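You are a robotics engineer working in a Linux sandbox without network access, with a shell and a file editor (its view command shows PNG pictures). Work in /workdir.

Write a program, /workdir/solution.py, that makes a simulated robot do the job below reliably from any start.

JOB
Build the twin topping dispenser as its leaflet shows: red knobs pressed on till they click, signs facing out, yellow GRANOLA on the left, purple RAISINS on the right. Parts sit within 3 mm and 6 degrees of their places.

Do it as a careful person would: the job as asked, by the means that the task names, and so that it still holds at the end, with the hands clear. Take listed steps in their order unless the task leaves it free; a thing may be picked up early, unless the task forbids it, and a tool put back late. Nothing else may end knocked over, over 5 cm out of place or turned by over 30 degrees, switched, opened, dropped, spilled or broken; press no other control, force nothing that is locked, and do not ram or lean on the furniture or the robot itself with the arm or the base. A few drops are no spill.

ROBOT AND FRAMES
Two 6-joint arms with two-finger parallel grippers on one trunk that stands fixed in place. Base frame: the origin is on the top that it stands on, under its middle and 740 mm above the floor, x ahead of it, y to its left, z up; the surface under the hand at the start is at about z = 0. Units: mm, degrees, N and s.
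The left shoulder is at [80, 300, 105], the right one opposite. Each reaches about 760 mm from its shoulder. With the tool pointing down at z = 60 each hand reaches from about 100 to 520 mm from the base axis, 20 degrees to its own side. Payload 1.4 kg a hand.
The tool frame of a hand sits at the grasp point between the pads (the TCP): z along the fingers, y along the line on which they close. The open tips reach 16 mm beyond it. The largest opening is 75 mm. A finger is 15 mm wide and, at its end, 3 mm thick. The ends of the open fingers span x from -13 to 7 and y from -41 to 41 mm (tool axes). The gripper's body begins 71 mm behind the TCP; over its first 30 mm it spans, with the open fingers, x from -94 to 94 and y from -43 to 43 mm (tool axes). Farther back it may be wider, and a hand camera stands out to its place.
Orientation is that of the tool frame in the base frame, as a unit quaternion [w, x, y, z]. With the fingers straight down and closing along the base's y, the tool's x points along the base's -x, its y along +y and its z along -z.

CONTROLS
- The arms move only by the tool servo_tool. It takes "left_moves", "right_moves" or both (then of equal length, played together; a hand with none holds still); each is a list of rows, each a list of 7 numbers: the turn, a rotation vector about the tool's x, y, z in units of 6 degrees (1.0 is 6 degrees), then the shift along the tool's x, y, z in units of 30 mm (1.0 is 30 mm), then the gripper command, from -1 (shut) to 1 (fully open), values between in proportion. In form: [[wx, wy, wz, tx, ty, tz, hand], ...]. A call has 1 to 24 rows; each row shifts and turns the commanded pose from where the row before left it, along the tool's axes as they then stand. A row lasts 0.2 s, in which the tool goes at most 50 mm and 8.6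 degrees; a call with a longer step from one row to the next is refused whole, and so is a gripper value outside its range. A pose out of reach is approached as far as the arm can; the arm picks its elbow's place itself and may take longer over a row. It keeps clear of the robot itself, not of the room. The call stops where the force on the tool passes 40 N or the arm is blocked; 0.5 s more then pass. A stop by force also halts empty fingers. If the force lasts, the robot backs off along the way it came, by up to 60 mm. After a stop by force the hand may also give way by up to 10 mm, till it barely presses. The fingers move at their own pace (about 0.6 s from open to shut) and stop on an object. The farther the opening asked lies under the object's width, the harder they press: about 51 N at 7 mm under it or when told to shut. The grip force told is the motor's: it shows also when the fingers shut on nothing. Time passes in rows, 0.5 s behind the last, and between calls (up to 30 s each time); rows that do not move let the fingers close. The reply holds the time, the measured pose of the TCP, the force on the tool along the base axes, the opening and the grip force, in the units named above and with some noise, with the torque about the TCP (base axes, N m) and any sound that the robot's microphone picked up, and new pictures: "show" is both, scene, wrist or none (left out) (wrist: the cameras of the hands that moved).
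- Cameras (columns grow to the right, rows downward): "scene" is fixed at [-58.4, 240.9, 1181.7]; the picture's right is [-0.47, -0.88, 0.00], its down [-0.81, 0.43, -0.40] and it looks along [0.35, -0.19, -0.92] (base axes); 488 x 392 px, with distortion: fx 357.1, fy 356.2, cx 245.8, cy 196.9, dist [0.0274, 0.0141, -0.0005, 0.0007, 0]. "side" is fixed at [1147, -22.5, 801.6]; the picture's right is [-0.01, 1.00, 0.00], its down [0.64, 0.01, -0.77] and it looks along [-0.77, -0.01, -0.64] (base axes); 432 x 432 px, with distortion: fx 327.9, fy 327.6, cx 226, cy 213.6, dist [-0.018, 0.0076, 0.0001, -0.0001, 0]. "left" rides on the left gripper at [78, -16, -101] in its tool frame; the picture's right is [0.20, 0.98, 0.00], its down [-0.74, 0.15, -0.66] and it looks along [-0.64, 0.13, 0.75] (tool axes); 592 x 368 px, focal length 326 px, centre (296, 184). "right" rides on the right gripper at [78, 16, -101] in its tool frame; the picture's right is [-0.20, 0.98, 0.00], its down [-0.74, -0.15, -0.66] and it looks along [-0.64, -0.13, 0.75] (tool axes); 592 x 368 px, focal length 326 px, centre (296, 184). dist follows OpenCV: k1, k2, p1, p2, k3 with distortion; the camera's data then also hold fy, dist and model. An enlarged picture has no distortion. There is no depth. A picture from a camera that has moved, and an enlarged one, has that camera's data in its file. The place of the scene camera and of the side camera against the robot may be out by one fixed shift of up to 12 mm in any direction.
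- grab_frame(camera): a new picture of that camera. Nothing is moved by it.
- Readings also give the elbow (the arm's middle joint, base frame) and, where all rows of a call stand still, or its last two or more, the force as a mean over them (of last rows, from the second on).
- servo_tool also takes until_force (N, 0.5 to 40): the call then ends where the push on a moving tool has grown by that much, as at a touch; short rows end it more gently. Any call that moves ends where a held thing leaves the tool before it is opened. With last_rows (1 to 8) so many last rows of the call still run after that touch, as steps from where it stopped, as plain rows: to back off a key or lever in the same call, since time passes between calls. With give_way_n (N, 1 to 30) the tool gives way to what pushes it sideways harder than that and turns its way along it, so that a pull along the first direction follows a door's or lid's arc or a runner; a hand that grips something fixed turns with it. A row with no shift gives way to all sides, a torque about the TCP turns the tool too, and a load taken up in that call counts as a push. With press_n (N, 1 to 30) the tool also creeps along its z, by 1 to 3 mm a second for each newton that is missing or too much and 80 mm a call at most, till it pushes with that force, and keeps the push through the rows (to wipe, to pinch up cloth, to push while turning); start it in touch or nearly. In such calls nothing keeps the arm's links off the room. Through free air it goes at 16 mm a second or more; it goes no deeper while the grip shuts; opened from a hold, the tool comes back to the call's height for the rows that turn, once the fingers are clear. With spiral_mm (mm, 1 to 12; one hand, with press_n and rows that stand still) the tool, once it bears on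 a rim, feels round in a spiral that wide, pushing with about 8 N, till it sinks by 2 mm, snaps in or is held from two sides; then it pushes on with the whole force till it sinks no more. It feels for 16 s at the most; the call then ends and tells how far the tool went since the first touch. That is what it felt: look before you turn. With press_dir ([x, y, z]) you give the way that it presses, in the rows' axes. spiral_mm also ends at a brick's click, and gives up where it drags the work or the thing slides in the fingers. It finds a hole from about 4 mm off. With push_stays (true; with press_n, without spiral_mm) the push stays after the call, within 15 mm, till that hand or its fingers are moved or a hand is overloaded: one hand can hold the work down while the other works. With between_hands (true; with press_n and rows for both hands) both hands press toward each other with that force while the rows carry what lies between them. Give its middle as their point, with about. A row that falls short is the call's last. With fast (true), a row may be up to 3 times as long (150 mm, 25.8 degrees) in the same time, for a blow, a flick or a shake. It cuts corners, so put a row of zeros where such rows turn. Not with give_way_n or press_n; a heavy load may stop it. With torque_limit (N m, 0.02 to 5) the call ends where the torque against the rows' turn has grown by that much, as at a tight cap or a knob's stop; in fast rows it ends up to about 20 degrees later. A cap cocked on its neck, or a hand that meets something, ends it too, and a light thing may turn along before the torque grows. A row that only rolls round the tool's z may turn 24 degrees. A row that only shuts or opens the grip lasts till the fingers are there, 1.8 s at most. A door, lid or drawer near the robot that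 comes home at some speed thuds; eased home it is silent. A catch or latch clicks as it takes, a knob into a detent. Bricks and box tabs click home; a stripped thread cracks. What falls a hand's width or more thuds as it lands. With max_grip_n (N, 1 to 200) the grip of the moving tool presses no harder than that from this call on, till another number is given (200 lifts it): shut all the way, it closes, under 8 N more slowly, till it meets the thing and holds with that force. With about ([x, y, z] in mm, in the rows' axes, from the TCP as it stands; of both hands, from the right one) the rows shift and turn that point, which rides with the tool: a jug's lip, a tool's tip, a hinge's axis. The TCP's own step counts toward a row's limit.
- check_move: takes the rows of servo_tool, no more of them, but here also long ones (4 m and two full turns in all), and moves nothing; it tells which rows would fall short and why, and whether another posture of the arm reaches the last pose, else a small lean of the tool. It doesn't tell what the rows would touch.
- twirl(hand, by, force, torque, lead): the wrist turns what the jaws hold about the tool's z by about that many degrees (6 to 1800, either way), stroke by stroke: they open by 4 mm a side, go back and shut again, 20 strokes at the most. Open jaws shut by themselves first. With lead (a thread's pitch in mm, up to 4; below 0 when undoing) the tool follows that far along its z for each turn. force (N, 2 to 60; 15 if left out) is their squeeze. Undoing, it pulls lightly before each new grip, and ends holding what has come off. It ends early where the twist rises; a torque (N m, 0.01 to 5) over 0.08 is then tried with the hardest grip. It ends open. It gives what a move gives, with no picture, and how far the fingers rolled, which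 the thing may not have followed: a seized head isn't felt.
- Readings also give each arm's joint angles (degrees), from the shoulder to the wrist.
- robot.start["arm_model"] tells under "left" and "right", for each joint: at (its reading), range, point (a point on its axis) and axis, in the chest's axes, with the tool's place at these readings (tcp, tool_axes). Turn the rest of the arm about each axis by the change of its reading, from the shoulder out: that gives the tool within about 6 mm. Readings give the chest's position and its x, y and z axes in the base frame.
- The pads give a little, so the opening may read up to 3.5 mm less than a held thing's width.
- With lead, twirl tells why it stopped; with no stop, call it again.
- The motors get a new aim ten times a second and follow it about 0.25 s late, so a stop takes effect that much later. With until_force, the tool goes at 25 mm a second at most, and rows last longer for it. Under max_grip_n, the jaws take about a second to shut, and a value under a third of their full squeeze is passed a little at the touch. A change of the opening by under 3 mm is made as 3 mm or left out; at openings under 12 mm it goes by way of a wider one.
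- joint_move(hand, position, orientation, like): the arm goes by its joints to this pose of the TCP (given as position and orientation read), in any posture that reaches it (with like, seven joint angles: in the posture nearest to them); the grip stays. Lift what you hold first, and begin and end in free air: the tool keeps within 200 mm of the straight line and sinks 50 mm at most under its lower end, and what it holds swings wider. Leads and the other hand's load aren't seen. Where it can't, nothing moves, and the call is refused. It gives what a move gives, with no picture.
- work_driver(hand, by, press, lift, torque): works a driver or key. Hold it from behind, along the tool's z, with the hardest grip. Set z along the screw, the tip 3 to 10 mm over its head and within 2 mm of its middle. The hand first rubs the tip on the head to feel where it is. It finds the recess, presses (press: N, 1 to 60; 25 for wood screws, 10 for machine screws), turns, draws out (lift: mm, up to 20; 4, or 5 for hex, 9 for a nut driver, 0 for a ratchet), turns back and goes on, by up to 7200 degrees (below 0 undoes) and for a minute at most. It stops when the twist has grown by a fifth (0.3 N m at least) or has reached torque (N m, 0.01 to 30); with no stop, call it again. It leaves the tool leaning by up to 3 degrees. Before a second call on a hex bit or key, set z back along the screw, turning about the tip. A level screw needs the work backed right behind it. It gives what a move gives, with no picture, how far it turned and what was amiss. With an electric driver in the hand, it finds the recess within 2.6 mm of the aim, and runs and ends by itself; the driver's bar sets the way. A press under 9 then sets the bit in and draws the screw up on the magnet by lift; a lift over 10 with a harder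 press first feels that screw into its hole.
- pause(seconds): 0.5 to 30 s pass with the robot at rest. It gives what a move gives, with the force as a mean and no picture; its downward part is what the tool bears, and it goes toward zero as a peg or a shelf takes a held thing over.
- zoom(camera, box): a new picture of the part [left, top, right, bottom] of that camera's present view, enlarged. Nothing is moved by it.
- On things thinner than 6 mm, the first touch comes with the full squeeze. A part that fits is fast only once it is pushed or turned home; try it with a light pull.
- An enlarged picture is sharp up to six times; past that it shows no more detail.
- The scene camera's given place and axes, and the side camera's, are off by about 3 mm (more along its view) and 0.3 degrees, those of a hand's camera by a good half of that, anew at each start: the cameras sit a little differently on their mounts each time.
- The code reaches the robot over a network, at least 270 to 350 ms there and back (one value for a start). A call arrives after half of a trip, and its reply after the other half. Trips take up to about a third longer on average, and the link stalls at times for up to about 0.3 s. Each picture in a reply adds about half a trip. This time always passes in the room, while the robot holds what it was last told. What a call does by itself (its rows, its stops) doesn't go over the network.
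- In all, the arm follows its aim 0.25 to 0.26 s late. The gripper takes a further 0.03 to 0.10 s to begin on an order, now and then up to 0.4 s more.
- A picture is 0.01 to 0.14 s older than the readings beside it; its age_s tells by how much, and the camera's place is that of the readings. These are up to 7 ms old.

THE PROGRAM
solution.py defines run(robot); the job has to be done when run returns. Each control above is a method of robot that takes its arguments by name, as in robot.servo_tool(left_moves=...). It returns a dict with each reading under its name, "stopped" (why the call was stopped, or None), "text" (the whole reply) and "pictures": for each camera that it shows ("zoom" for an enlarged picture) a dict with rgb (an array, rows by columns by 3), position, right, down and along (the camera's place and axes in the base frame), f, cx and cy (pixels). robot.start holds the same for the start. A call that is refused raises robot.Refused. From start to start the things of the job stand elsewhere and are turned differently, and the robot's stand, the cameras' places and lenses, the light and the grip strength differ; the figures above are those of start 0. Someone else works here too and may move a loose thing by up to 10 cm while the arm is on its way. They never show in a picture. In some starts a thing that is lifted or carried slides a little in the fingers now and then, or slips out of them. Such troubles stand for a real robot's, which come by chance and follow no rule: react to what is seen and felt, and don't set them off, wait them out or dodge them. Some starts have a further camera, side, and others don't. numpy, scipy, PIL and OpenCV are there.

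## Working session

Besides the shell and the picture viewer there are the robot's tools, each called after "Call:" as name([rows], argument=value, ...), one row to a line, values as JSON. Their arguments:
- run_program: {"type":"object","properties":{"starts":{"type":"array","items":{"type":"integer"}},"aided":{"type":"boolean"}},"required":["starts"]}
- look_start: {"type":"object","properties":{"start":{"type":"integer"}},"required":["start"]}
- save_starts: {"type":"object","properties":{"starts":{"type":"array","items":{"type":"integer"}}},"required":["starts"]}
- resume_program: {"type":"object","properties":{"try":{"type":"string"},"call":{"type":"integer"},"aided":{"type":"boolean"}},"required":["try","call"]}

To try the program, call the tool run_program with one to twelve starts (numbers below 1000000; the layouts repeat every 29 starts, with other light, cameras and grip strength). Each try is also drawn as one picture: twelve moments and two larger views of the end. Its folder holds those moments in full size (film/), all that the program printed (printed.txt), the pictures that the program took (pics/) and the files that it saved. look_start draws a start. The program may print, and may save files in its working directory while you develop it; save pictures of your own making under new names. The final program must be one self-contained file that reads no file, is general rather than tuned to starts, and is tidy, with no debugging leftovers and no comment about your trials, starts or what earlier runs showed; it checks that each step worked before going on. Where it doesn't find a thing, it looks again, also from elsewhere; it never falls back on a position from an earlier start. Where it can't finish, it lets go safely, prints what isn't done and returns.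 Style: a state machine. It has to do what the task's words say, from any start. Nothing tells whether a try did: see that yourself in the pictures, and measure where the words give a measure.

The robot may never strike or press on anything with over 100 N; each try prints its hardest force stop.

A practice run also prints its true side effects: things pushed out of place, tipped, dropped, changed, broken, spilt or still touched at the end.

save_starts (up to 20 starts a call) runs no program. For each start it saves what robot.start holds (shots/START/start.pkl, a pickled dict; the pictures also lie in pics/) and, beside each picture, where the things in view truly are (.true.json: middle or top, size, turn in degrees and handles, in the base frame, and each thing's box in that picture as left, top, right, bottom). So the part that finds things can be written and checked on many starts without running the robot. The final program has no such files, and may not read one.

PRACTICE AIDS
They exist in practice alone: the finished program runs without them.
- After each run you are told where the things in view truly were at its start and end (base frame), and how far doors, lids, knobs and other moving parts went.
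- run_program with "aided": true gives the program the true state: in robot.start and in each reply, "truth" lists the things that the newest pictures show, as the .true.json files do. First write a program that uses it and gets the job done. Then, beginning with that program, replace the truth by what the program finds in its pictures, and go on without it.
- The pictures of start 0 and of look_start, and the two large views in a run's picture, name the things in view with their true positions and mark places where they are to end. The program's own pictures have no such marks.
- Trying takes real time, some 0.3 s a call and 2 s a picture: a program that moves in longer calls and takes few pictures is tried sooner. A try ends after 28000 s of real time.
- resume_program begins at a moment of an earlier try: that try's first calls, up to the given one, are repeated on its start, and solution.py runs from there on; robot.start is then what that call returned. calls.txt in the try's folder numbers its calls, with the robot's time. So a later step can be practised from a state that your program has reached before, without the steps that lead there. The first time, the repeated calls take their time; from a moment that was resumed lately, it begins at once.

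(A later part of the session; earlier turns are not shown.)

```bash
cd /workdir && cat src/h_plan.py
```

```text
# ---------------------------------------------------------------- room, routes and holds

ROOMY = 45.0
CLUTTER_HEIGHT = 170.0
STAND_OFF = 28.0
LIFT = np.array(downward((20, 10, 5)), float)
VIA_POSTURES = np.array([(-10, 85, 60), (-15, 68, 55), (-25, 55, 45), (10, 55, 55), (-45, 92, 75)], float)


def ball_gaps(balls, others):
    """For each ball, the gap to the nearest of the other balls."""
    a, b = balls[..., :3], others[..., :3]
    square = (a ** 2).sum(-1)[..., None] - 2 * a @ np.swapaxes(b, -1, -2) + (b ** 2).sum(-1)[..., None, :]
    return (np.sqrt(np.maximum(square, 0)) - others[..., None, :, 3]).min(-1) - balls[..., 3]


def thing_gaps(balls, things):
    """For each ball, the gap to the nearest of the things, up to ROOMY."""
    rows = balls.reshape(-1, 4)
    gap, size = np.full(len(rows), ROOMY), (rows[:, :3] ** 2).sum(1)
    for thing in things:
        middle = thing.middle
        near = np.flatnonzero(size - 2 * rows[:, :3] @ middle + middle @ middle < (thing.shape.radius + ROOMY + rows[:, 3]) ** 2)
        if len(near):
            distance = thing.shape.distance(apply(inv(thing.pose), rows[near, :3]))
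            gap[near] = np.minimum(gap[near], distance - rows[near, 3])
    return gap.reshape(balls.shape[:-1])


def skin_balls(shape):
    return np.c_[shape.skin, np.zeros(len(shape.skin))]


def backward(tools, out=Z):
    """The direction in which an open hand comes away from a hold."""
    return unit(out - tools[..., :3, 2])


def lifted(q, via, share):
    """Postures with the shoulder, elbow and wrist bent by a share toward those of a via."""
    return q + share * np.isin(range(6), (1, 2, 3)) * (np.r_[0, via, 0, 0] - q)


def spare(width, letting_go=False):
    """The opening with which a hand comes to or leaves a thing of this width."""
    return np.clip(width + (9 if letting_go else 18), NARROWEST, WIDEST)


class Chart:
    """Where the scene camera has seen bare table, and where something unknown of up to CLUTTER_HEIGHT."""

    LOW, CELL, SIZE = np.array([-400.0, -1200.0]), 4.0, (400, 600)
    UNSEEN, BARE, TAKEN = range(3)

    def __init__(self, camera):
        self.camera, self.cells = camera, np.full(self.SIZE, self.UNSEEN, np.uint8)
        self.measure()

    def measure(self):
        taken = np.uint8(self.cells == self.TAKEN)
        bulky = cv2.morphologyEx(taken, cv2.MORPH_OPEN, cv2.getStructuringElement(cv2.MORPH_ELLIPSE, (11, 11)))
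        self.distances = {name: self.CELL * cv2.distanceTransform(np.uint8(free), cv2.DIST_L2, 3).clip(0, 999)
                          for name, free in dict(taken=taken == 0, bulky=bulky == 0, doubtful=self.cells == self.BARE).items()}

    def update(self, view, things):
        """What the robot hides in this view stays as it was."""
        own = np.zeros(view.sight.shape, np.uint8)
        for thing in things:
            outline = view.project(apply(thing.pose, thing.shape.hull))[0]
            cv2.fillConvexPoly(own, cv2.convexHull(outline.round().astype(np.int32)), 1)
        own, robot = cv2.dilate(own, np.ones((13, 13))), cv2.dilate(np.uint8(view.sight < 9999), np.ones((21, 21)))
        known = robot | own
        levels = cv2.GaussianBlur(view.levels(), (0, 0), 1.0)
        slope = np.hypot(cv2.Sobel(levels, -1, 1, 0), cv2.Sobel(levels, -1, 0, 1)).max(2) / 8
        marks, _ = ndimage.label((slope > max(2.2, 7 * view.grain())) & (known == 0))
        busy = cv2.dilate(np.uint8((np.bincount(marks.ravel()) > 25)[marks] & (marks > 0)), np.ones((7, 7)))
        areas, _ = ndimage.label((busy | known) == 0)
        rim = cv2.dilate(own, np.ones((5, 5))) > own
        touching = np.bincount(areas[rim], minlength=areas.max() + 1) > 20
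        blobs, _ = ndimage.label(~(touching[areas] & (areas > 0)) & (known == 0))
        hugging = np.bincount(blobs[rim], minlength=blobs.max() + 1)
        free = (np.bincount(blobs.ravel()) < 300 + 14 * hugging)[blobs] | (blobs == 0)
        seen = np.uint8(np.where(robot, self.UNSEEN, np.where(free, self.BARE, self.TAKEN)))
        grid = np.dstack([np.moveaxis(np.indices(self.SIZE), 0, -1) * self.CELL + self.LOW, np.zeros(self.SIZE)])
        cells = cv2.remap(seen, np.float32(view.project(grid)[0]), None, cv2.INTER_NEAREST, borderValue=self.TAKEN)
        self.cells = np.where(cells == self.UNSEEN, self.cells, cells)
        self.measure()

    def gaps(self, balls, what="taken"):
        """For each ball, how far it is at least from unknown things, from the bulky ones alone, or from all that is
        doubtful, unseen table included."""
        eye = self.camera.pose[:3, 3]
        scale = eye[2] / np.maximum(eye[2] - balls[..., 2], 100)
        shadow = eye[:2] + (balls[..., :2] - eye[:2]) * scale[..., None]
        i, j = np.moveaxis(np.clip((shadow - self.LOW) / self.CELL + 0.5, 0, np.subtract(self.SIZE, 1)).astype(int), -1, 0)
        aside = self.distances[what][i, j] / scale
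        if what != "doubtful":
            aside = np.maximum(aside, 130 - np.hypot(balls[..., 0] - 60, np.abs(balls[..., 1]) - 300))
        return np.maximum(aside, balls[..., 2] - CLUTTER_HEIGHT) - balls[..., 3]


class Bench:
    """What stands on the table, and how much room that leaves to the arms."""

    def __init__(self, rig):
        self.rig, self.kinds, self.things = rig, make_kinds(), []
        self.random = np.random.default_rng(0)
        self.taboo, self.chart, self.lost, self.busy = [], Chart(rig.cameras["scene"]), [], np.zeros((0, 3))

    def all(self, name):
        return [t for t in self.things if t.kind.name == name]

    @property
    def stand(self):
        return self.all("stand")[0]

    def body_gaps(self, arm, balls):
        """For each posture, the gap between the arm and the rest of the robot, leaving out the other arm."""
        hand, links = balls[..., :-LINK_COUNT:2, :], balls[..., -LINK_COUNT:, :]
        return np.min([ball_gaps(hand, KEEP_OUT).min(-1), ball_gaps(hand, links[..., :len(LINK_BALLS[1]), :]).min(-1) + 3,
                       ball_gaps(links, MAST).min(-1) + 10], axis=0)

    def rooms(self, arm, q):
        """For each posture, the least gaps from the arm and its load to the things, to the body and to the other arm."""
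        balls = arm.balls(q, arm.opening if arm.load is None else arm.gap)
        other = self.rig.arms[OTHER[arm.name]]
        if arm.load is not None:
            balls = np.concatenate([carry(arm.frames(q)[..., 6, :, :] @ arm.load.local, skin_balls(arm.load.shape)), balls], -2)
        return np.stack([self.table_gaps(arm, balls), self.body_gaps(arm, balls),
                         ball_gaps(balls[..., ::2, :], other.balls(other.q, other.gap)[::2]).min(-1) - 15], -1)

    def room(self, arm, q):
        return self.rooms(arm, q).min(-1)

    def table_gaps(self, arm, balls):
        """For each posture, the gap between an arm's balls and the table with all that stands on it."""
        gaps = np.minimum(thing_gaps(balls, [t for t in self.things if t is not arm.load]), balls[..., 2] - balls[..., 3])
        return np.minimum(gaps, np.maximum(self.chart.gaps(balls) + 15, 12)).min(-1)

    def shortfall(self, arm, corners, ends, margin):
        """By how much a way misses the margin, which may shrink toward the ends to the room that is there."""
        q = np.vstack([corners[0], paced(arm, corners, 20)])
        if leeway(q).min() < min(leeway(q[[0, -1]]).min(), 2) - 0.5:
            return np.inf
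        way = np.cumsum(np.r_[0, np.linalg.norm(np.diff(arm.reading_at(q)[:, :3, 3], axis=0), axis=1)])[:, None]
        need = np.minimum(np.minimum(ends[0] + margin / 200 * way, ends[1] + margin / 200 * (way[-1] - way)) - 2, margin)
        return (need - self.rooms(arm, q)).max()

    def escape(self, arm, start, swing):
        """Grow a tree of small steps out of a tight spot till the way up, and outward by swing degrees, is free."""
        nodes, parents, needs, tried = [start], [0], [np.minimum(self.rooms(arm, start[None])[0] - 1.5, 14)], np.zeros(1)
        for _ in range(40):
            q = np.array(nodes)
            above = lifted(q, VIA_POSTURES[2], 1)
            above[:, 0] = np.clip(above[:, 0] + swing * SIDE[arm.name], -140, 140)
            worth = np.linalg.norm(q - above, axis=1) - 2 * np.min(needs, axis=1) + 6 * tried + self.random.normal(0, 2, len(q))
            chosen = np.argsort(worth)[:8]
            k = chosen[0]
            if self.shortfall(arm, [q[k], above[k]], (needs[k] + 2, ROOMY), 14) <= 0:
                corners = [above[k]]
                while k:
                    corners.append(q[k])
                    k = parents[k]
                return corners[::-1]
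            tried[chosen] += 1
            source = np.repeat(chosen, 10)
            step = self.random.normal(0, (1.6, 1.6, 2, 3.5, 3.5, 5), (len(source), 6)) + 2 * unit(above - q)[source]
            rooms = self.rooms(arm, q[source] + np.multiply.outer((0.5, 1), step))
            good = np.flatnonzero((rooms > np.array(needs)[source]).all((0, 2)) & (leeway(q[source] + step) > 1.5))
            nodes += list(q[source[good]] + step[good])
            parents += list(source[good])
            needs += [np.clip(rooms[1, i] - 5, needs[source[i]], 14) for i in good]
            tried = np.pad(tried, (0, len(good)))
        return []

    def arch(self, arm, start, goal, margin):
        """The corners of the shortest way over the via postures that keeps the margin, or None."""
        ends = self.rooms(arm, np.array([start, goal]))
        routes = [[start, goal]]
        for via, a, b in itertools.product(VIA_POSTURES, (0, 0.3, 0.6, 1), (0, 0.3, 0.6, 1)):
            routes += [[start, *(lifted(q, via, share) for q, share in ((start, a), (goal, b)) if share), goal]] * bool(a + b)
        routes.sort(key=lambda corners: np.linalg.norm(np.diff(corners, axis=0), axis=1).sum())
        return next((corners[1:] for corners in routes if self.shortfall(arm, corners, ends, margin) <= 0), None)

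    def route(self, arm, goal):
        """Corners in joint space that lead the arm to the goal with room to spare."""
        corners = self.arch(arm, arm.goal, goal, 26)
        for swing in (0, 40):
            if not corners:
                up, down = ([q, *self.escape(arm, q, swing)] for q in (arm.goal, goal))
                middle = self.arch(arm, up[-1], down[-1], 11)
                corners = middle and up[1:] + middle + down[-2::-1]
        if not corners:
            raise Setback(f"the {arm.name} arm finds no free way")
        return corners

    def viewpoints(self, arm, point, near, far):
        """Postures from which the arm's camera has the point in its picture beyond the fingers, and its places."""
        q = self.random.uniform((-120, -60, 30, -20, -75, -110), (120, 75, 160, 88, 75, 110), (12000, 6))
        cameras = arm.frames(q)[:, 6] @ arm.camera.local
        eyes = cameras[:, :3, 3].copy()
        along, distance = unit(point - eyes), np.linalg.norm(point - eyes, axis=1)
        right = unit(cross(cameras[:, :3, 1], along))
        cameras[:, :3, :3] = np.stack([right, cross(along, right), along], -1)
        aims = np.array([turn(X, -15) @ turn(Y, a) for a in (-22, -11, 0, 11, 22)])
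        q = arm.solve(cameras @ aims[np.arange(len(q)) % len(aims)] @ inv(arm.camera.local))
        good = (leeway(q) > 6) & (distance > near) & (distance < far) & (along[:, 2] < -0.05) & (eyes[:, 2] > 70)
        return q[good], eyes[good]

    def exposure(self, eye, points, balls, but):
        """How many of the points neither the things nor the balls hide from an eye."""
        points = points[~shadowed(eye, points, balls)]
        for thing in self.things:
            if thing is not but and len(points) and shadowed(eye, points, np.r_[thing.middle, thing.shape.radius][None]).any():
                points = points[~thing.shape.hides(*(apply(inv(thing.pose), p) for p in (eye, points)))]
        return len(points)

    def vantage(self, arm, points, near, far, liking, postures=None):
        """The cost of the best posture from which the arm's camera sees the points, and that posture. Liking rates
        the lines of sight; the other arm is to be left room for its postures."""
        other, point = self.rig.arms[OTHER[arm.name]], points.mean(0)
        busy = other.balls(np.array([other.goal] if postures is None else postures), other.gap)
        q, eyes = self.viewpoints(arm, point, near, far)
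        frame, eye = point + 40 * np.vstack([np.eye(3), -np.eye(3)]), arm.camera.pose[:3, 3]
        covered = any(f.shape.hides(apply(inv(f.pose), eye), apply(inv(f.pose), frame)).any() for f in arm.fingers)
        if postures is not None and self.rig.sees(arm.name, frame) > 0.9 and not covered:
            q, eyes = np.vstack([q, arm.goal]), np.vstack([eyes, eye])
        way = np.linalg.norm(q - arm.goal, axis=1)
        cost = np.linalg.norm(eyes - point, axis=1) / far - liking(unit(eyes - point)) + np.minimum(way / 40, 0.6) + way / 400 \
            + np.maximum(150 - SIDE[arm.name] * eyes[:, 1], 0) / 200 * (postures is not None)
        index = np.argsort(cost)[:500]
        index = index[ball_gaps(arm.balls(q[index], arm.gap)[:, ::3], busy.reshape(-1, 4)[::3]).min(1, initial=999) > 75][:200]
        index = index[self.room(arm, q[index]) > 30][:60]
        blockers = np.vstack([busy[-1], FURNITURE])
        costs = [cost[k] - 4 * self.exposure(eyes[k], points, blockers, other.load) / len(points) for k in index]
        return (min(costs), q[index[np.argmin(costs)]]) if costs else (np.inf, arm.goal)

    def base_of(self, kind, station):
        return next((base for base in self.all(kind.base) if base.station == station is not None), None)

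    def seat(self, kind, station):
        """Where a part belongs, following the part that it sits on."""
        place, base = self.stand.pose @ shift(STATIONS[station], 0, 0), self.base_of(kind, station)
        if base is None:
            return place @ kind.seat
        own = base.kind.twin(base.pose, place @ base.kind.seat) @ inv(base.kind.seat)
        step = (apply(own, kind.seat[:3, 3]) - apply(place, kind.seat[:3, 3])) * ((0.5, 0.5, 1) if kind.name == "cover" else 1)
        yaw = 0 if base.kind.name == "wheel" else yaw_of(inv(place) @ own)
        at = apply(place, kind.seat[:3, 3]) + step
        seat = place @ turn(Z, yaw) @ kind.seat
        return moved(seat, at - seat[:3, 3])

    @contextlib.contextmanager
    def supposing(self, thing, station):
        """For a while, take a part to be in its seat."""
        local, thing.pose = thing.local, self.seat(thing.kind, station)
        try:
            yield
        finally:
            thing.local = local

    def free_spots(self, thing, count=7):
        """Spots on the table, far apart, with room for the thing and a hand."""
        grid = np.array([(x, y, 25, 0) for x in range(100, 561, 20) for y in range(-640, 641, 20)], float)
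        others = [t for t in self.things if t is not thing]
        size = 0.8 * thing.shape.radius + norm(thing.shape.middle[:2])
< truncated 4 characters >    gap = np.min([thing_gaps(grid + (0, 0, 0, size), others), ball_gaps(grid, FURNITURE) - size - 25,
                      self.chart.gaps(grid, "doubtful") - size - 10], axis=0)
        spots = []
        worth = np.where(gap > min(12, gap.max() - 1), gap, -999)
        worth -= np.maximum(200 - np.linalg.norm(grid[:, None, :2] - self.busy[:, :2], axis=2).min(1, initial=999), 0)
        while len(spots) < count and worth.max() > -500:
            middle = 1 if len(spots) < 4 else 0.1
            spots.append(grid[np.argmax(worth - middle * 0.25 * np.abs(grid[:, 1]) - 0.1 * np.abs(grid[:, 0] - 300)), :2])
            worth[np.linalg.norm(grid[:, :2] - spots[-1], axis=1) < 90] = -999
        return spots


class Site:
    """A place where a thing may be taken or left. For each arm and hold it tells the cost, and the twin pose of the
    thing and the way that suit best."""

    def __init__(self, bench, thing, holds, pose=None, station=None, ways=None):
        kind = thing.kind
        self.bench, self.thing, self.station = bench, thing, station
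        self.others = [t for t in bench.things if t is not thing]
        self.pose = pose if station is None else bench.seat(kind, station)
        self.own_ways = ways is None and station is not None
        self.ways = ways = kind.ways if self.own_ways else LIFT if ways is None else ways
        if station is not None:
            ways = ways @ bench.stand.pose[:3, :3].T
        self.out = unit(ways[0, -3] - ways[0, -2])
        self.lenience = 3.0 * (np.arange(len(holds)) == 0) * thing.carried
        poses, widths, costs = (np.array(c) for c in zip(*holds))
        twin, way, hold = np.indices((len(kind.symmetry), len(ways), len(holds))).reshape(3, -1)
        tools = self.pose @ kind.symmetry[twin] @ poses[hold]
        self.shoving = plan_push(bench, thing, station, 17).cost if self.own_ways and kind.name == "pan" else 0
        extra = 0.5 * costs[hold] + np.array([self.way_cost(w) for w in ways])[way]
        total = np.array([self.rate(arm, tools, widths[hold], ways[way], hold, extra) for arm in bench.rig.arms.values()])
        total = total.reshape(2, -1, len(holds))
        self.cost, best = total.min(1), total.argmin(1)
        self.twin, self.way = kind.symmetry[best // len(ways)], best % len(ways)

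    def way_cost(self, way):
        """A high release costs a little and a short one a push; the load has to pass the loose things and start in free air."""
        if not self.own_ways:
            return 0.0
        balls = carry(np.array([moved(self.pose, o) for o in np.linspace(way[0], way[1], 5)]), skin_balls(self.thing.shape))
        loose = [t for t in self.others if t.parent is None and t is not self.bench.stand]
        gap = min(thing_gaps(balls, loose).min(), thing_gaps(balls[0], self.others).min() + 4,
                  ball_gaps(balls, FURNITURE).min())
        push = 4 + min(self.shoving, 60) if norm(way[-1, :2]) > 8 else 0
        return 0.08 * way[-1, 2] + push + (max(15 - gap, 0) / 8) ** 2 if gap > 4 else np.inf

    def rate(self, arm, tools, widths, ways, holds, extra):
        bench, held = self.bench, moved(tools, ways[:, -1])
        index = np.flatnonzero((tools[:, 2, 2] < 0.3) & np.isfinite(extra))
        index = index[leeway(arm.solve(held[index])) > 2]
        away, offsets = backward(tools[index], self.out), ways[index]
        stops = [moved(held[index], d * away) for d in (0, 12, STAND_OFF)] \
            + [moved(tools[index], offset) for offset in (offsets[:, 0], offsets[:, :2].mean(1), offsets[:, 1], offsets[:, -1])]
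        q = arm.solve(np.stack(stops, 1))
        least = leeway(q).min(1)
        sight = apply(inv(arm.mount), (self.pose[:3, 3] - tools[index, :3, 3])[:, None] @ tools[index, :3, :3])[:, 0]
        cost = extra[index] + (np.maximum(16 - least, 0) / 9) ** 2 + (q[:, 0, 5] / 130) ** 2 + (q[:, 0, 4] / 110) ** 2 \
            + 2 * ramp(np.abs(sight[:, 1]) / sight[:, 2].clip(1), 0.4, 0.8) ** 2
        if self.own_ways and self.thing.kind.name == "knob":
            led = q[:, 0] + arm.bend(q[:, 0], self.pose[:3, 3]) @ bench.stand.pose[:3, :3] @ (26 * THRUST)
            cost += (np.maximum(np.maximum(led - HIGH, LOW - led).max(1), 0) / 7) ** 2 \
                + 5 * ramp(-bench.body_gaps(arm, arm.balls(led, 0.0)), -15, 20)
        for failed in (posture for who, posture in bench.taboo if who is arm):
            cost += 6 * np.exp(-((q - failed) ** 2).sum(-1).min(1) / 15 ** 2)
        opening = np.where(np.arange(len(stops)) < 3, spare(widths[index], self.station is not None)[:, None],
                           np.where(widths[index] > 0, widths[index], NARROWEST)[:, None])
        keep = least > 2
        for part in (slice(0, 1), slice(1, None)):
            if part.start:
                keep &= best_few(np.where(keep, cost, np.inf), holds[index], 6)
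            index, q, cost, opening = index[keep], q[keep], cost[keep], opening[keep]
            balls = arm.balls(q[:, part], opening[:, part])
            slack = np.minimum(balls[..., 3], 12) / 2
            gap = (thing_gaps(balls, self.others) - slack).min((1, 2), initial=99)
            gap = np.minimum(gap, bench.body_gaps(arm, balls).min(1) - 3)
            floor = (balls[..., 2] - balls[..., 3] - slack).min((1, 2), initial=99)
            own = balls[:, :3 - part.start, :-LINK_COUNT]
            local = apply(inv(self.pose), own[..., :3] - ways[index, -1, None, None])
            fits = (self.thing.shape.distance(local) - own[..., 3]).min((1, 2), initial=99) > 0.7
            cost += 0.7 * (np.maximum(8 - gap, 0) / 5) ** 2
            for what, most, start in (("taken", 3, -8), ("bulky", 9, 0)):
                cost += most * ramp(-bench.chart.gaps(balls, what).min((1, 2), initial=99), start, 30)
            lenience = self.lenience[holds[index]]
            keep = (gap + lenience > 0.5) & (floor + lenience > -0.5) & (fits | (lenience > 0))
        total = np.full(len(tools), np.inf)
        total[index[keep]] = cost[keep]
        return total


def best_few(cost, groups, count):
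    """Which costs are among the lowest few of their group."""
    order = np.lexsort((cost, groups))
    rank = np.arange(len(order)) - np.searchsorted(groups[order], groups[order])
    return (rank < count)[np.argsort(order)]


class Move:
    """One arm takes a thing with one hold at one site and leaves it at another."""

    def __init__(self, cost, source, target, side, number, holds):
        self.cost, self.thing, self.target = cost, target.thing, target
        self.arm = list(target.bench.rig.arms.values())[side]
        self.hold, self.width = holds[number][:2]
        self.twin = target.twin[side, number]
        self.way = target.ways[target.way[side, number]]
        if target.own_ways:
            self.twin = self.thing.kind.lean @ self.twin
        if source is not None:
            self.hold, self.twin = source.twin[side, number] @ self.hold, self.twin @ inv(source.twin[side, number])


RELAY_COST = 4.0


def plan_push(bench, thing, station, short):
    """The move in which a hand pushes a pan home."""
    holds, start = thing.kind.pushes, -short - 6
    way = np.array([(0, start, 20), (0, start, 0), (0, start / 2, 0), (0, 0, 0)])
    site = Site(bench, thing, holds, station=station, ways=way[None])
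    return Move(site.cost.min(), None, site, *np.unravel_index(site.cost.argmin(), site.cost.shape), holds)


def attitudes_down():
    return np.array([around @ turn(Y, 180 - lean) @ roll for lean in range(5, 78, 12)
                     for around in turns(Z, 18) for roll in turns(Z, 12)])


def plan_drop(bench, arm):
    """A tool pose in which the load, however it hangs, is as upright as may be and just above a free spot."""
    load, attitudes = arm.load, attitudes_down()
    hang = attitudes @ load.local
    bottom = carry(hang, skin_balls(load.shape))[..., 2].min(1)
    hand = carry(attitudes, arm.hand_balls(arm.gap + 12))
    lowest = np.minimum((hand[..., 2] - hand[..., 3]).min(1) - 2, bottom)
    middles = hang[:, :2, :3] @ load.shape.middle + hang[:, :2, 3]
    tools = np.concatenate([moved(attitudes, np.c_[spot - middles, 2 - lowest]) for spot in bench.free_spots(load)])
    cost = np.resize(0.3 * (bottom - lowest) - 10 * hang[:, 2, 2], len(tools))
    q = arm.solve(np.stack([tools, moved(tools, STAND_OFF * Z)], 1))
    order = np.argsort(cost)
    order = order[leeway(q[order]).min(1) > 5][:300]
    order = order[bench.room(arm, q[order, 1]) > 12]
    if not len(order):
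        raise Setback(f"there is no place for the {load.kind.name}")
    return tools[order[0]]


def plan_brace(bench, pusher, posture, station):
    """Tool poses, fingertips and forces with which one arm can hold the stand down while the other presses a knob,
    the best first."""
    arm, knob = bench.rig.arms[OTHER[pusher.name]], bench.seat(bench.kinds["knob"], station)[:3, 3]
    lead = pusher.bend(posture, knob) @ bench.stand.pose[:3, :3] @ THRUST
    busy = pusher.balls(posture + np.outer((0, 18, 36), lead), 40.0).reshape(-1, 4)
    spots = np.array([(x, y, 85) for x in (-116, 0, 116) for y in (-22, 10, 42)] + [(x, -68, 9) for x in (-120, 0, 120)], float)
    worth = (1 - 0.55 * ramp(np.abs(spots[:, 0] - 1.5 * STATIONS[station]), 0, 230)) * (1 - 0.3 * ramp(spots[:, 1], 0, 50))
    attitudes = attitudes_down()
    fingers = carry(attitudes, arm.hand_balls(0.0)[:2 * len(FINGER_BALLS)])
    lowest = fingers[np.arange(len(fingers)), np.argmin(fingers[..., 2] - fingers[..., 3], axis=1)]
    spot, attitude = np.indices((len(spots), len(attitudes))).reshape(2, -1)
    tips = apply(bench.stand.pose, spots)[spot]
    tools = moved(attitudes[attitude], tips - lowest[attitude, :3] + lowest[attitude, 3:] * Z)
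    q = arm.solve(np.stack([moved(tools, 9 * Z), moved(tools, STAND_OFF * Z)], 1))
    index = np.flatnonzero(leeway(q).min(1) > 4)
    bend = -arm.bend(q[index, 0], tips[index])[..., 2]
    force = np.minimum(22 / np.abs(bend).max(1), 25)
    led = q[index, 0] + 1.4 * force[:, None] * bend
    cost = (np.maximum(10 - leeway(led), 0) / 6) ** 2 + (q[index, 0, 5] / 130) ** 2 - worth[spot[index]] * force / 4
    order = np.argsort(cost)
    order = order[(cost[order] < -0.5) & (leeway(led[order]) > 1)]
    for part in np.array_split(order, len(order) // 40 + 1):
        for postures in (led, q[index, 0], q[index, 1]):
            balls = arm.balls(postures[part], 0.0)[:, ::2]
            gaps = ball_gaps(balls, busy[::2]) + 40 * (np.linalg.norm(balls[..., :3] - arm.shoulder[:3, 3], axis=2) < 120)
            part = part[gaps.min(1, initial=99) > 28]
        balls = arm.balls(q[index[part]], 0.0)
        part = part[np.all(np.minimum(bench.table_gaps(arm, balls), bench.body_gaps(arm, balls)) > (6.5, 10), axis=1)]
        part = part[bench.body_gaps(arm, arm.balls(led[part], 0.0)) > 0]
        if len(part):
            yield tools[index[part[0]]], tips[index[part[0]]], force[part[0]]


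def plan_move(bench, thing, station, carrier=None, width=None, patience=6.0):
    """The first move that brings the thing to its seat, by way of the table if it has to be taken anew.
    With no station, the move that puts it on a free spot."""
    holds = thing.kind.holds if carrier is None else [(inv(thing.local), width, 0.0)]
    source = Site(bench, thing, holds, thing.pose) if carrier is None else None
    taking = source.cost if source else np.array([[0 if arm is carrier else np.inf] for arm in bench.rig.arms.values()])

    def best_move(target, rest):
        total = taking + target.cost[:, :len(taking.T)] + rest
        return Move(total.min(), source, target, *np.unravel_index(total.argmin(), total.shape), holds)

    def spots():
        return [Site(bench, thing, holds, flat(x, y, yaw) @ rest) for x, y in bench.free_spots(thing)
                for rest in (thing.kind.rests if thing.tumbled else thing.kind.perches) for period in [thing.kind.period(rest)]
                for yaw in np.arange(0, period - 1, 45 if period > 180 else 30)]

    if station is None:
        return min((best_move(site, 0) for site in spots()), key=lambda move: move.cost)
    seat = Site(bench, thing, holds, station=station)
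    direct, unbraced = best_move(seat, 0), np.zeros((2, 1))
    if thing.kind.name == "knob" and np.isfinite(direct.cost):
        if not next(plan_brace(bench, direct.arm, direct.arm.solve(seat.pose @ direct.twin @ direct.hold), station), None):
            unbraced[list(SIDE).index(direct.arm.name)] = 2 * RELAY_COST
            direct = best_move(seat, unbraced)
    penalty = RELAY_COST * (1 + thing.relays + (thing.kind.name in SIGNS))
    if direct.cost < patience + penalty - RELAY_COST or np.isinf(taking).all():
        return direct
    if carrier is not None:
        holds = holds + thing.kind.holds
        seat = Site(bench, thing, holds, station=station)
    relays = spots()
    costs = np.array([site.cost.ravel() for site in relays])
    rest = (costs + (seat.cost + unbraced).ravel()).min(1) + penalty
    hops = np.array([(costs + row).min(1) for row in costs]) + penalty
    for _ in range(2):
        rest = np.minimum(rest, (hops + rest).min(1))
    return min([direct] + [best_move(site, value) for site, value in zip(relays, rest)], key=lambda move: move.cost)


def plan_rescue(bench):
    """A move for a sign or cover that the hoppers, once in their seats, would shut off from both hands; or None."""
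    def cost(thing):
        return Site(bench, thing, thing.kind.holds, thing.pose).cost.min()

    hoppers, bench.busy = bench.all("hopper"), bench.stand.middle[None]
    for thing in [t for name in (*SIGNS, "cover") for t in bench.all(name) if t.parent is None and not t.relays]:
        with bench.supposing(hoppers[0], 0), bench.supposing(hoppers[-1], 1):
            later = cost(thing)
        if later > 2 * RELAY_COST:
            move = plan_move(bench, thing, None)
            if move.cost < later - RELAY_COST:
                return move
    bench.busy = np.zeros((0, 3))
    return None


def plan_clearing(bench, plan, cost, thing, station):
    """A move that takes away the loose part which makes a plan cost so much, or None."""
    bench.busy = np.array([thing.middle, apply(bench.seat(thing.kind, station), thing.shape.middle)])
    options = []
    loose = [t for t in bench.things if t.parent is None or t.kind.name == "cover" and thing.parent is not None]
    for blocker in [t for t in loose if t is not thing and t.kind.holds and t.relays < 3]:
        if np.linalg.norm(bench.busy - blocker.middle, axis=1).min() < 150 + blocker.shape.radius:
            things, bench.things = bench.things, [t for t in bench.things if t is not blocker]
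            eased, bench.things = plan().cost, things
            if eased + 2 * RELAY_COST < cost:
                move = plan_move(bench, blocker, None)
                options.append((eased + move.cost + 2 * RELAY_COST, move))
    total, move = min(options, key=lambda pair: pair[0], default=(np.inf, None))
    return move if total < cost else None
```

```bash
cd /workdir && sed -n 1,380p src/j_job.py
```

```text
# ---------------------------------------------------------------- the job

ASIDE = np.array([135.0, 12, 35, 10, 0, 0])
HOME = np.array([60.0, -15, 68, 55, 0, 0])
CRAMPED, PATIENCE, MISHAPS = 14.0, 160, 16
LETTERED, BLOCKED, BUTTED = 2.2, 7.0, 2.8
WALLWARD = 2.5 * Y
SWAY = 7 * turns(Z, 8)[:, :2, 0]
PROBES = ((0, 0), (0, 0), (1.1, 0.6), (-1.1, -0.6), (-1.1, 1.1), (1.1, -1.1), (2, 0), (-2, 0), (0, 2), (0, -2))


def outward(arm, q):
    return q * (SIDE[arm.name], 1, 1, 1, 1, 1)


class Job:
    """The state machine: each state does one step, checks it and gives the state that comes next."""

    def __init__(self, robot):
        self.rig = Rig(robot)
        self.bench = Bench(self.rig)
        self.sight = Sight(self.bench)
        self.arms = list(self.rig.arms.values())
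        self.state, self.move, self.station, self.hold = self.wake, None, None, None
        self.calibrated, self.stage, self.probes, self.most, self.idle, self.mishaps, self.fumbles = False, 0, 0, 0, 0, 0, 0
        self.blind_spots, self.reviews, self.misreads = [], 0, 0
        self.presses, self.tugs, self.weight, self.snaps = 0, 0, 0, np.inf

    def step(self):
        placed = sum(t.station is not None for t in self.bench.things) if self.state == self.choose else 0
        if placed > self.most:
            self.most, self.idle, self.mishaps, self.bench.taboo = placed, 0, 0, []
        self.idle += 1
        if self.idle > PATIENCE or self.mishaps > MISHAPS:
            self.state = self.give_up
        if self.snapped and self.state != self.recover:
            self.state = self.leave_knob
        try:
            self.state = self.state()
        except Exception as setback:
            self.note(setback)
            self.state = self.recover

    def note(self, setback):
        print(f"{self.state.__name__}: {setback}")
        self.trouble, self.mishaps, self.fumbles = setback, self.mishaps + 1, self.fumbles + 1
        if not isinstance(setback, Lost) and self.state in (self.approach, self.grasp, self.carry, self.set_down, self.line_up,
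                                                            self.insert, self.press, self.withdraw, self.shove):
            self.bench.taboo.append((self.move.arm, self.move.arm.goal))

    @property
    def carrier(self):
        return next((arm for arm in self.arms if arm.load is not None), None)

    @property
    def snapped(self):
        return bool(self.carrier) and self.carrier.load.kind.name == "knob" and (self.rig.snaps > self.snaps or self.tugs > 1)

    # -------- ways of moving

    def other(self, arm):
        return self.rig.arms[OTHER[arm.name]]

    def make_way(self, arm, postures):
        """Send the other arm home if it stands where this one has to go."""
        other = self.other(arm)
        balls = arm.balls(np.array(postures), WIDEST).reshape(-1, 4)
        for retreat in (HOME, ASIDE):
            if ball_gaps(balls, other.balls(other.q, other.gap)).min() < 55:
                self.travel(other, outward(other, retreat))

    def set_opening(self, arm, opening):
        """Have the fingers go to an opening with the next move, leaving a tight spot first."""
        before, room = arm.opening, ROOMY
        for arm.opening in np.linspace(before, opening, 5)[1:]:
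            room = min(room, self.bench.room(arm, arm.goal[None])[0])
        if opening != before and room < 8:
            arm.opening = before
            self.travel(arm, lifted(arm.goal, VIA_POSTURES[1], 1))
        arm.opening = float(opening)

    def route(self, arm, goal):
        try:
            return self.bench.route(arm, goal)
        except Setback:
            other = self.other(arm)
            self.rig.move({other: self.bench.route(other, outward(other, HOME))})
            return self.bench.route(arm, goal)

    def travel(self, arm, goal):
        self.rig.move({arm: self.route(arm, goal)})

    def posture(self, arm, tool):
        q = arm.solve(tool)
        if leeway(q) < 0:
            raise Setback(f"the {arm.name} arm doesn't reach")
        return q

    def arrive(self, arm, tool, check):
        """Travel to a pose, stopping a hand's width short of it to check that nothing has moved."""
        path = np.vstack([arm.goal, paced(arm, [arm.goal, *self.route(arm, self.posture(arm, tool))], 10)])
        left = np.linalg.norm(arm.frames(path)[:, 6, :3, 3] - tool[:3, 3], axis=1)
        stop = max(np.flatnonzero(left > 110), default=0)
        if stop:
            self.rig.move({arm: path[1:stop + 1]})
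            self.rig.settle(arm, 3, 1)
        before = {t: t.pose for t in self.bench.things if t is not arm.load}
        check()
        if any(apart(pose, t.pose)[0] > 8 or apart(pose, t.pose)[1] > 10 for t, pose in before.items()):
            return False
        self.rig.move({arm: path[stop + 1:]}, 18)
        return True

    def watch(self, arm, postures, points):
        """Let the other arm look at the points from across this arm's own line of sight."""
        other = self.other(arm)
        own_line = unit((arm.frames(postures[-1])[6] @ arm.camera.local)[:3, 3] - points.mean(0))
        q = self.bench.vantage(other, points, 220, 720,
                               lambda lines: -2 * (lines @ own_line) ** 2 - 1.5 * np.abs(lines[:, 2] - 0.35), postures)[1]
        if norm(q - other.goal) > 0.1:
            self.travel(other, q)
        self.make_way(arm, postures)

    def face(self, points, near, far, liking):
        """Bring the camera of whichever free arm does it best before the points. Gives that arm."""
        options = [(*self.bench.vantage(arm, points, near, far, liking), arm) for arm in self.arms if arm.load is None]
        cost, q, arm = min(options, key=lambda option: option[0])
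        if np.isfinite(cost):
            self.set_opening(arm, WIDEST)
            self.travel(arm, q)
        return arm

    # -------- finding the parts

    def wake(self):
        self.rig.move({arm: [lifted(arm.q, VIA_POSTURES[0], 1), outward(arm, HOME), outward(arm, ASIDE)] for arm in self.arms})
        return self.survey

    def survey(self):
        """With the arms out of the way, find the things that are new or no longer where they were."""
        for arm in self.arms:
            goal = outward(arm, ASIDE if arm.load is None else HOME)
            if norm(arm.goal - goal) > 1:
                self.travel(arm, goal)
        points = table_points(40)
        view = self.sight.overview = self.rig.panorama("scene", np.vstack([points, points[points[:, 0] > 500] + 260 * Z]), 0.8)
        if self.bench.things:
            fit = self.sight.follow_stand(self.sight.fit([view]))
            fit.undo()
            for thing in fit.things[:]:
                least = 0.3 if thing.kind.holds or thing.kind.name == "stand" else PRESENT
                if thing.parent is None and fit.seen[thing] > 12 and fit.support[thing] < least * thing.kind.clarity:
                    self.sight.forget(thing)
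        self.sight.find(view)
        self.sight.fit([view]).accept()
        self.sight.chart()
        hidden = points[~view.shows(points + 15 * Z) & (ball_gaps(np.c_[points, np.full(len(points), 25)], FURNITURE) > 0)]
        near = hidden[np.argsort(np.linalg.norm(hidden - (250, 0, 0), axis=1))]
        self.blind_spots = [t.middle * (1, 1, 0) for t in self.bench.lost] + list(near[:len(near) // 2]) + list(table_points(230))
        if self.carrier and not self.carrier.load.carried:
            self.carrier.load = None
        if not self.calibrated:
            return self.calibrate
        if self.carrier:
            return self.carry if self.carrier.load in self.bench.things and self.fumbles < 3 else self.lay_aside
        return self.choose

    def search(self):
        """Look for what is missing from close by: where it was, where the scene camera is blind, and then all over."""
        if not self.blind_spots:
            raise Setback(f"no {' and no '.join(self.sight.missing())} is to be seen")
        spot = self.blind_spots.pop(0)
        arm = self.face(spot + 45 * COMPASS + 15 * Z, 260, 480, lambda lines: 2 * lines[:, 2])
        view = self.rig.view(arm.name)
        self.sight.accept(self.sight.fit([view]))
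        self.sight.find(view)
        self.sight.chart()
        spots = np.reshape(self.blind_spots, (-1, 3))
        seen = [k for k in unhidden(view, spots + 15 * Z, self.sight.hiders()) if norm(spots[k] - spot) < 130]
        self.blind_spots = list(np.delete(spots, seen, 0))
        return self.choose

    def confirm(self):
        """Look from close by at a thing that so far was only seen from afar."""
        thing = next(t for t in self.bench.things if not t.proven)
        if thing.station is not None:
            return self.examine(thing, np.zeros(3))
        arm = self.face(apply(thing.pose, thing.shape.skin), 150 + thing.shape.radius, 320 + 2 * thing.shape.radius,
                        lambda lines: -2 * np.abs(lines[:, 2] - 0.7))
        if thing.fell:
            self.sight.reconsider(self.rig.view(arm.name), thing)
        self.sight.look(thing, arm)
        if not self.sight.convinces(thing):
            raise Lost(thing)
        thing.proven = True
        return self.choose

    def read_signs(self):
        """Tell the lettered face of each sign from the plain one."""
        sign = next(t for t in self.bench.things if t.unread)
        face = apply(sign.pose, np.array([(x, y, z) for x in (-18, 0, 18) for y in (-3, 3) for z in (16, 30)], float))
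        arm = self.face(face, 130, 360, lambda lines: 8 * np.minimum(np.abs(lines @ sign.pose[:3, 1]), 0.65))
        self.sight.look(sign, arm)
        side, streaks = self.sight.lettering(arm.name, sign)
        if streaks is None:
            self.misreads += 1
            if self.misreads < 4:
                return self.choose
            print(f"the {sign.kind.name} sign can't be read; its face toward the robot is taken for the front")
            side, streaks = -np.sign(sign.pose[:3, 1] @ (X - Z)), np.inf
        if (streaks > LETTERED) == (side > 0):
            sign.pose = sign.pose @ HALF_TURN
        sign.unread, self.misreads = False, 0
        return self.choose

    def calibrate(self):
        """Each arm learns where its hand truly is by looking at the things from postures that differ widely."""
        for arm in self.arms:
            near = sorted(self.bench.things, key=lambda t: norm(t.middle - arm.shoulder[:3, 3] - 250 * X))[:8]
            point, done = np.mean([t.middle for t in near], axis=0), []
            postures, eyes = self.bench.viewpoints(arm, point, 300, 600)
            postures = postures[(eyes[:, 2] > 230) & (np.abs(postures[:, 0]) < 100)][:400]
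            postures = postures[(self.bench.room(arm, postures) > 35) & (arm.balls(postures, WIDEST)[:, :-LINK_COUNT, 2].min(1) > 150)]
            for _ in range(8):
                spread = [np.linalg.norm(postures - q, axis=1) for q in done] or [-np.linalg.norm(postures - lifted(postures, VIA_POSTURES[0], 1) * (1, 1, 1, 1, 0, 0), axis=1)]
                best = np.argmax(np.min(spread, axis=0))
                self.travel(arm, postures[best])
                view = self.rig.view(arm.name)
                fit = self.sight.fit([view])
                if sum(fit.support[t] * fit.seen[t] for t in fit.things) > 0.3 * sum(fit.seen.values()) + 20:
                    self.sight.accept(fit)
                    done.append(postures[best])
                    for thing in [t for t in fit.things if fit.seen[t] > 15]:
                        self.sight.audit([view], thing)
                    self.sight.find(view)
                else:
                    fit.undo()
                postures = np.delete(postures, best, 0)
                if len(done) == 4:
                    break
            self.travel(arm, outward(arm, HOME))
        for camera in self.rig.fixed:
            view = self.rig.view(camera, self.sight.middles() + 60 * Z)
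            self.sight.fit([view]).accept()
        self.sight.chart()
        self.calibrated = True
        return self.choose

    # -------- bringing a part

    def open_seats(self):
        """The kinds and stations of the first step that isn't done."""
        for step in STEPS:
            seats = [(name, k) for k, name in enumerate(step) if not any(t.station == k for t in self.bench.all(name))]
            if seats:
                return seats
        return []

    def choose(self):
        self.bench.busy, self.fumbles = np.zeros((0, 3)), 0
        for thing in self.bench.things if self.bench.all("stand") else []:
            if thing.station is not None and thing.kind.name in ("pan", *BASES) and not self.sits(thing):
                return self.plan_shove(thing) if thing.kind.name == "pan" else self.examine(thing, np.zeros(3))
        seats = self.open_seats()
        if not seats and "stand" not in self.sight.missing():
            return self.review
        needed = {"stand", *(name for name, _ in seats)} if not self.blind_spots else {*STOCK} - {"leaflet", "rack"}
        if needed & {*self.sight.missing()}:
            return self.search
        if not all(t.proven for t in self.bench.things):
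            return self.confirm
        if seats[0][0] in SIGNS and any(t.unread for t in self.bench.things):
            return self.read_signs
        rescue = seats == [("hopper", 0), ("hopper", 1)] and plan_rescue(self.bench)
        if rescue:
            self.move, self.station = rescue, None
            return self.approach if self.permitted(taking=True) else self.choose
        moves = {(thing, station): plan_move(self.bench, thing, station)
                 for name, station in seats for thing in self.bench.all(name) if thing.station is None}

        def total(pair, foresee=False):
            """The cost of this move and of the one that is then left, for which the first part may be in the way."""
            later = [(t, s) for t, s in moves if t is not pair[0] and s != pair[1]]
            with self.bench.supposing(*pair):
                costs = [(plan_move(self.bench, *other) if foresee else moves[other]).cost for other in later]
            return min(moves[pair].cost, 999) + 0.99 * min(costs + [99]) - 0.5 * pair[0].relays * (len(moves) > 1)

        totals = {}
        for pair in sorted(moves, key=total):
            if total(pair) < min(totals.values(), default=np.inf) - 2:
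                totals[pair] = total(pair, foresee=True)
        thing, self.station = min(totals, key=totals.get)
        self.move = moves[thing, self.station]
        return self.begin(lambda: plan_move(self.bench, thing, self.station), self.approach, self.choose)

    def begin(self, plan, onward, again):
        """Go on with the planned move, or first with one that makes room for it."""
        thing = self.move.thing
        if self.move.cost > CRAMPED:
            clearing = plan_clearing(self.bench, plan, self.move.cost, thing, self.station)
            if clearing:
                self.move, self.station, onward = clearing, None, self.approach
        if not np.isfinite(self.move.cost) and thing.parent is self.bench.stand:
            print(f"the {thing.kind.name} may not sit well, and no hand gets at it")
            thing.station, thing.stuck = self.station, True
            return again
        if not np.isfinite(self.move.cost):
            thing.proven, thing.fell = False, True
            raise Setback(f"no hand can bring the {thing.kind.name} to its place")
        return onward if self.permitted(onward == self.approach) else again

    def permitted(self, taking):
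        move = self.move
        source = [moved(move.thing.pose, offset) @ move.hold for offset in LIFT[0, [0, -1]]]
        return self.allowed(self.way_tools(move.hold)) and (not taking or self.allowed(source))

    def way_tools(self, hold):
        return [self.place(offset) @ hold for offset in self.move.way]

    def allowed(self, tools):
        """Ask the robot about poses of the hand, and about some around the last; what it refuses is shunned."""
        arm, margin = self.move.arm, max(6 - len(self.bench.taboo) // 2, 0)
        postures = arm.solve(np.array([*tools, *(moved(tools[-1], margin * step) for step in (X, Y, -X, -Y, -Z))]))
        reached = postures[leeway(postures) > -9]
        self.make_way(arm, reached)
        if len(self.bench.taboo) > 16 or self.rig.allows(arm, reached, spare(self.move.width)):
            return True
        self.bench.taboo.append((arm, postures[len(tools) - 1]))
        if len(self.bench.taboo) % 4 == 0:
            self.travel(arm, outward(arm, HOME))
        return False

    def approach(self):
        arm, thing = self.move.arm, self.move.thing
        tool = thing.pose @ self.move.hold
        self.make_way(arm, [self.posture(arm, tool)])
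        self.set_opening(arm, spare(self.move.width))
        if not self.arrive(arm, moved(tool, STAND_OFF * backward(tool)), lambda: self.sight.look(thing, arm)):
            return self.choose
        self.rig.settle(arm, 2, 1)
        self.sight.look(thing, arm)
        way, angle = apart(tool, thing.pose @ self.move.hold)
        return self.grasp if way < 10 and angle < 10 else self.choose

    def grasp(self):
        arm, thing, hold = self.move.arm, self.move.thing, self.move.hold
        tool, thing.handled = thing.pose @ hold, True
        self.rig.line(arm, moved(tool, 16 * backward(tool)))
        self.rig.line(arm, tool)
        self.rig.settle(arm, 1.0, 1)
        if arm.lag() > 5:
            raise Setback("the fingers met something")
        self.rig.settle(arm, 1.0, 1)
        self.rig.grip(arm, 0)
        miss = twist(shift(-PAD) @ inv(arm.hand.pose) @ thing.pose @ hold @ shift(PAD)) * (0, 1, 0, 1, 0, 1)
        gap = arm.gap
        if gap < 0.5 or not -4 < gap + 1.5 - self.move.width < 6.5:
            self.rig.grip(arm, spare(max(gap, self.move.width)))
            raise Setback(f"the fingers shut to {gap} mm")
        self.move.width = max(self.move.width, gap + 1.5)
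        arm.load, lift = thing, LIFT[0, 0] if thing.parent is None else self.bench.stand.pose[:3, :3] @ thing.kind.ways[0, -3]
        thing.station, thing.stuck = None, False
        thing.ride_on(arm.hand, arm.hand.pose @ shift(PAD) @ untwist(miss) @ shift(-PAD) @ inv(hold))
        self.sight.unsettle(thing)
        self.rig.line(arm, moved(tool, lift))
        return self.carry

    def check_load(self, afar=False):
        arm = self.carrier
        if abs(arm.gap + 1.5 - self.move.width) > 7:
            raise Lost(arm.load)
        before = arm.load.local
        self.sight.look(arm.load, arm, afar)
        if apart(before, arm.load.local)[1] > 60:
            raise Setback(f"the {arm.load.kind.name} is held the other way round")

    def place(self, offset):
        """Where the carried part is to be at an offset of its way."""
```

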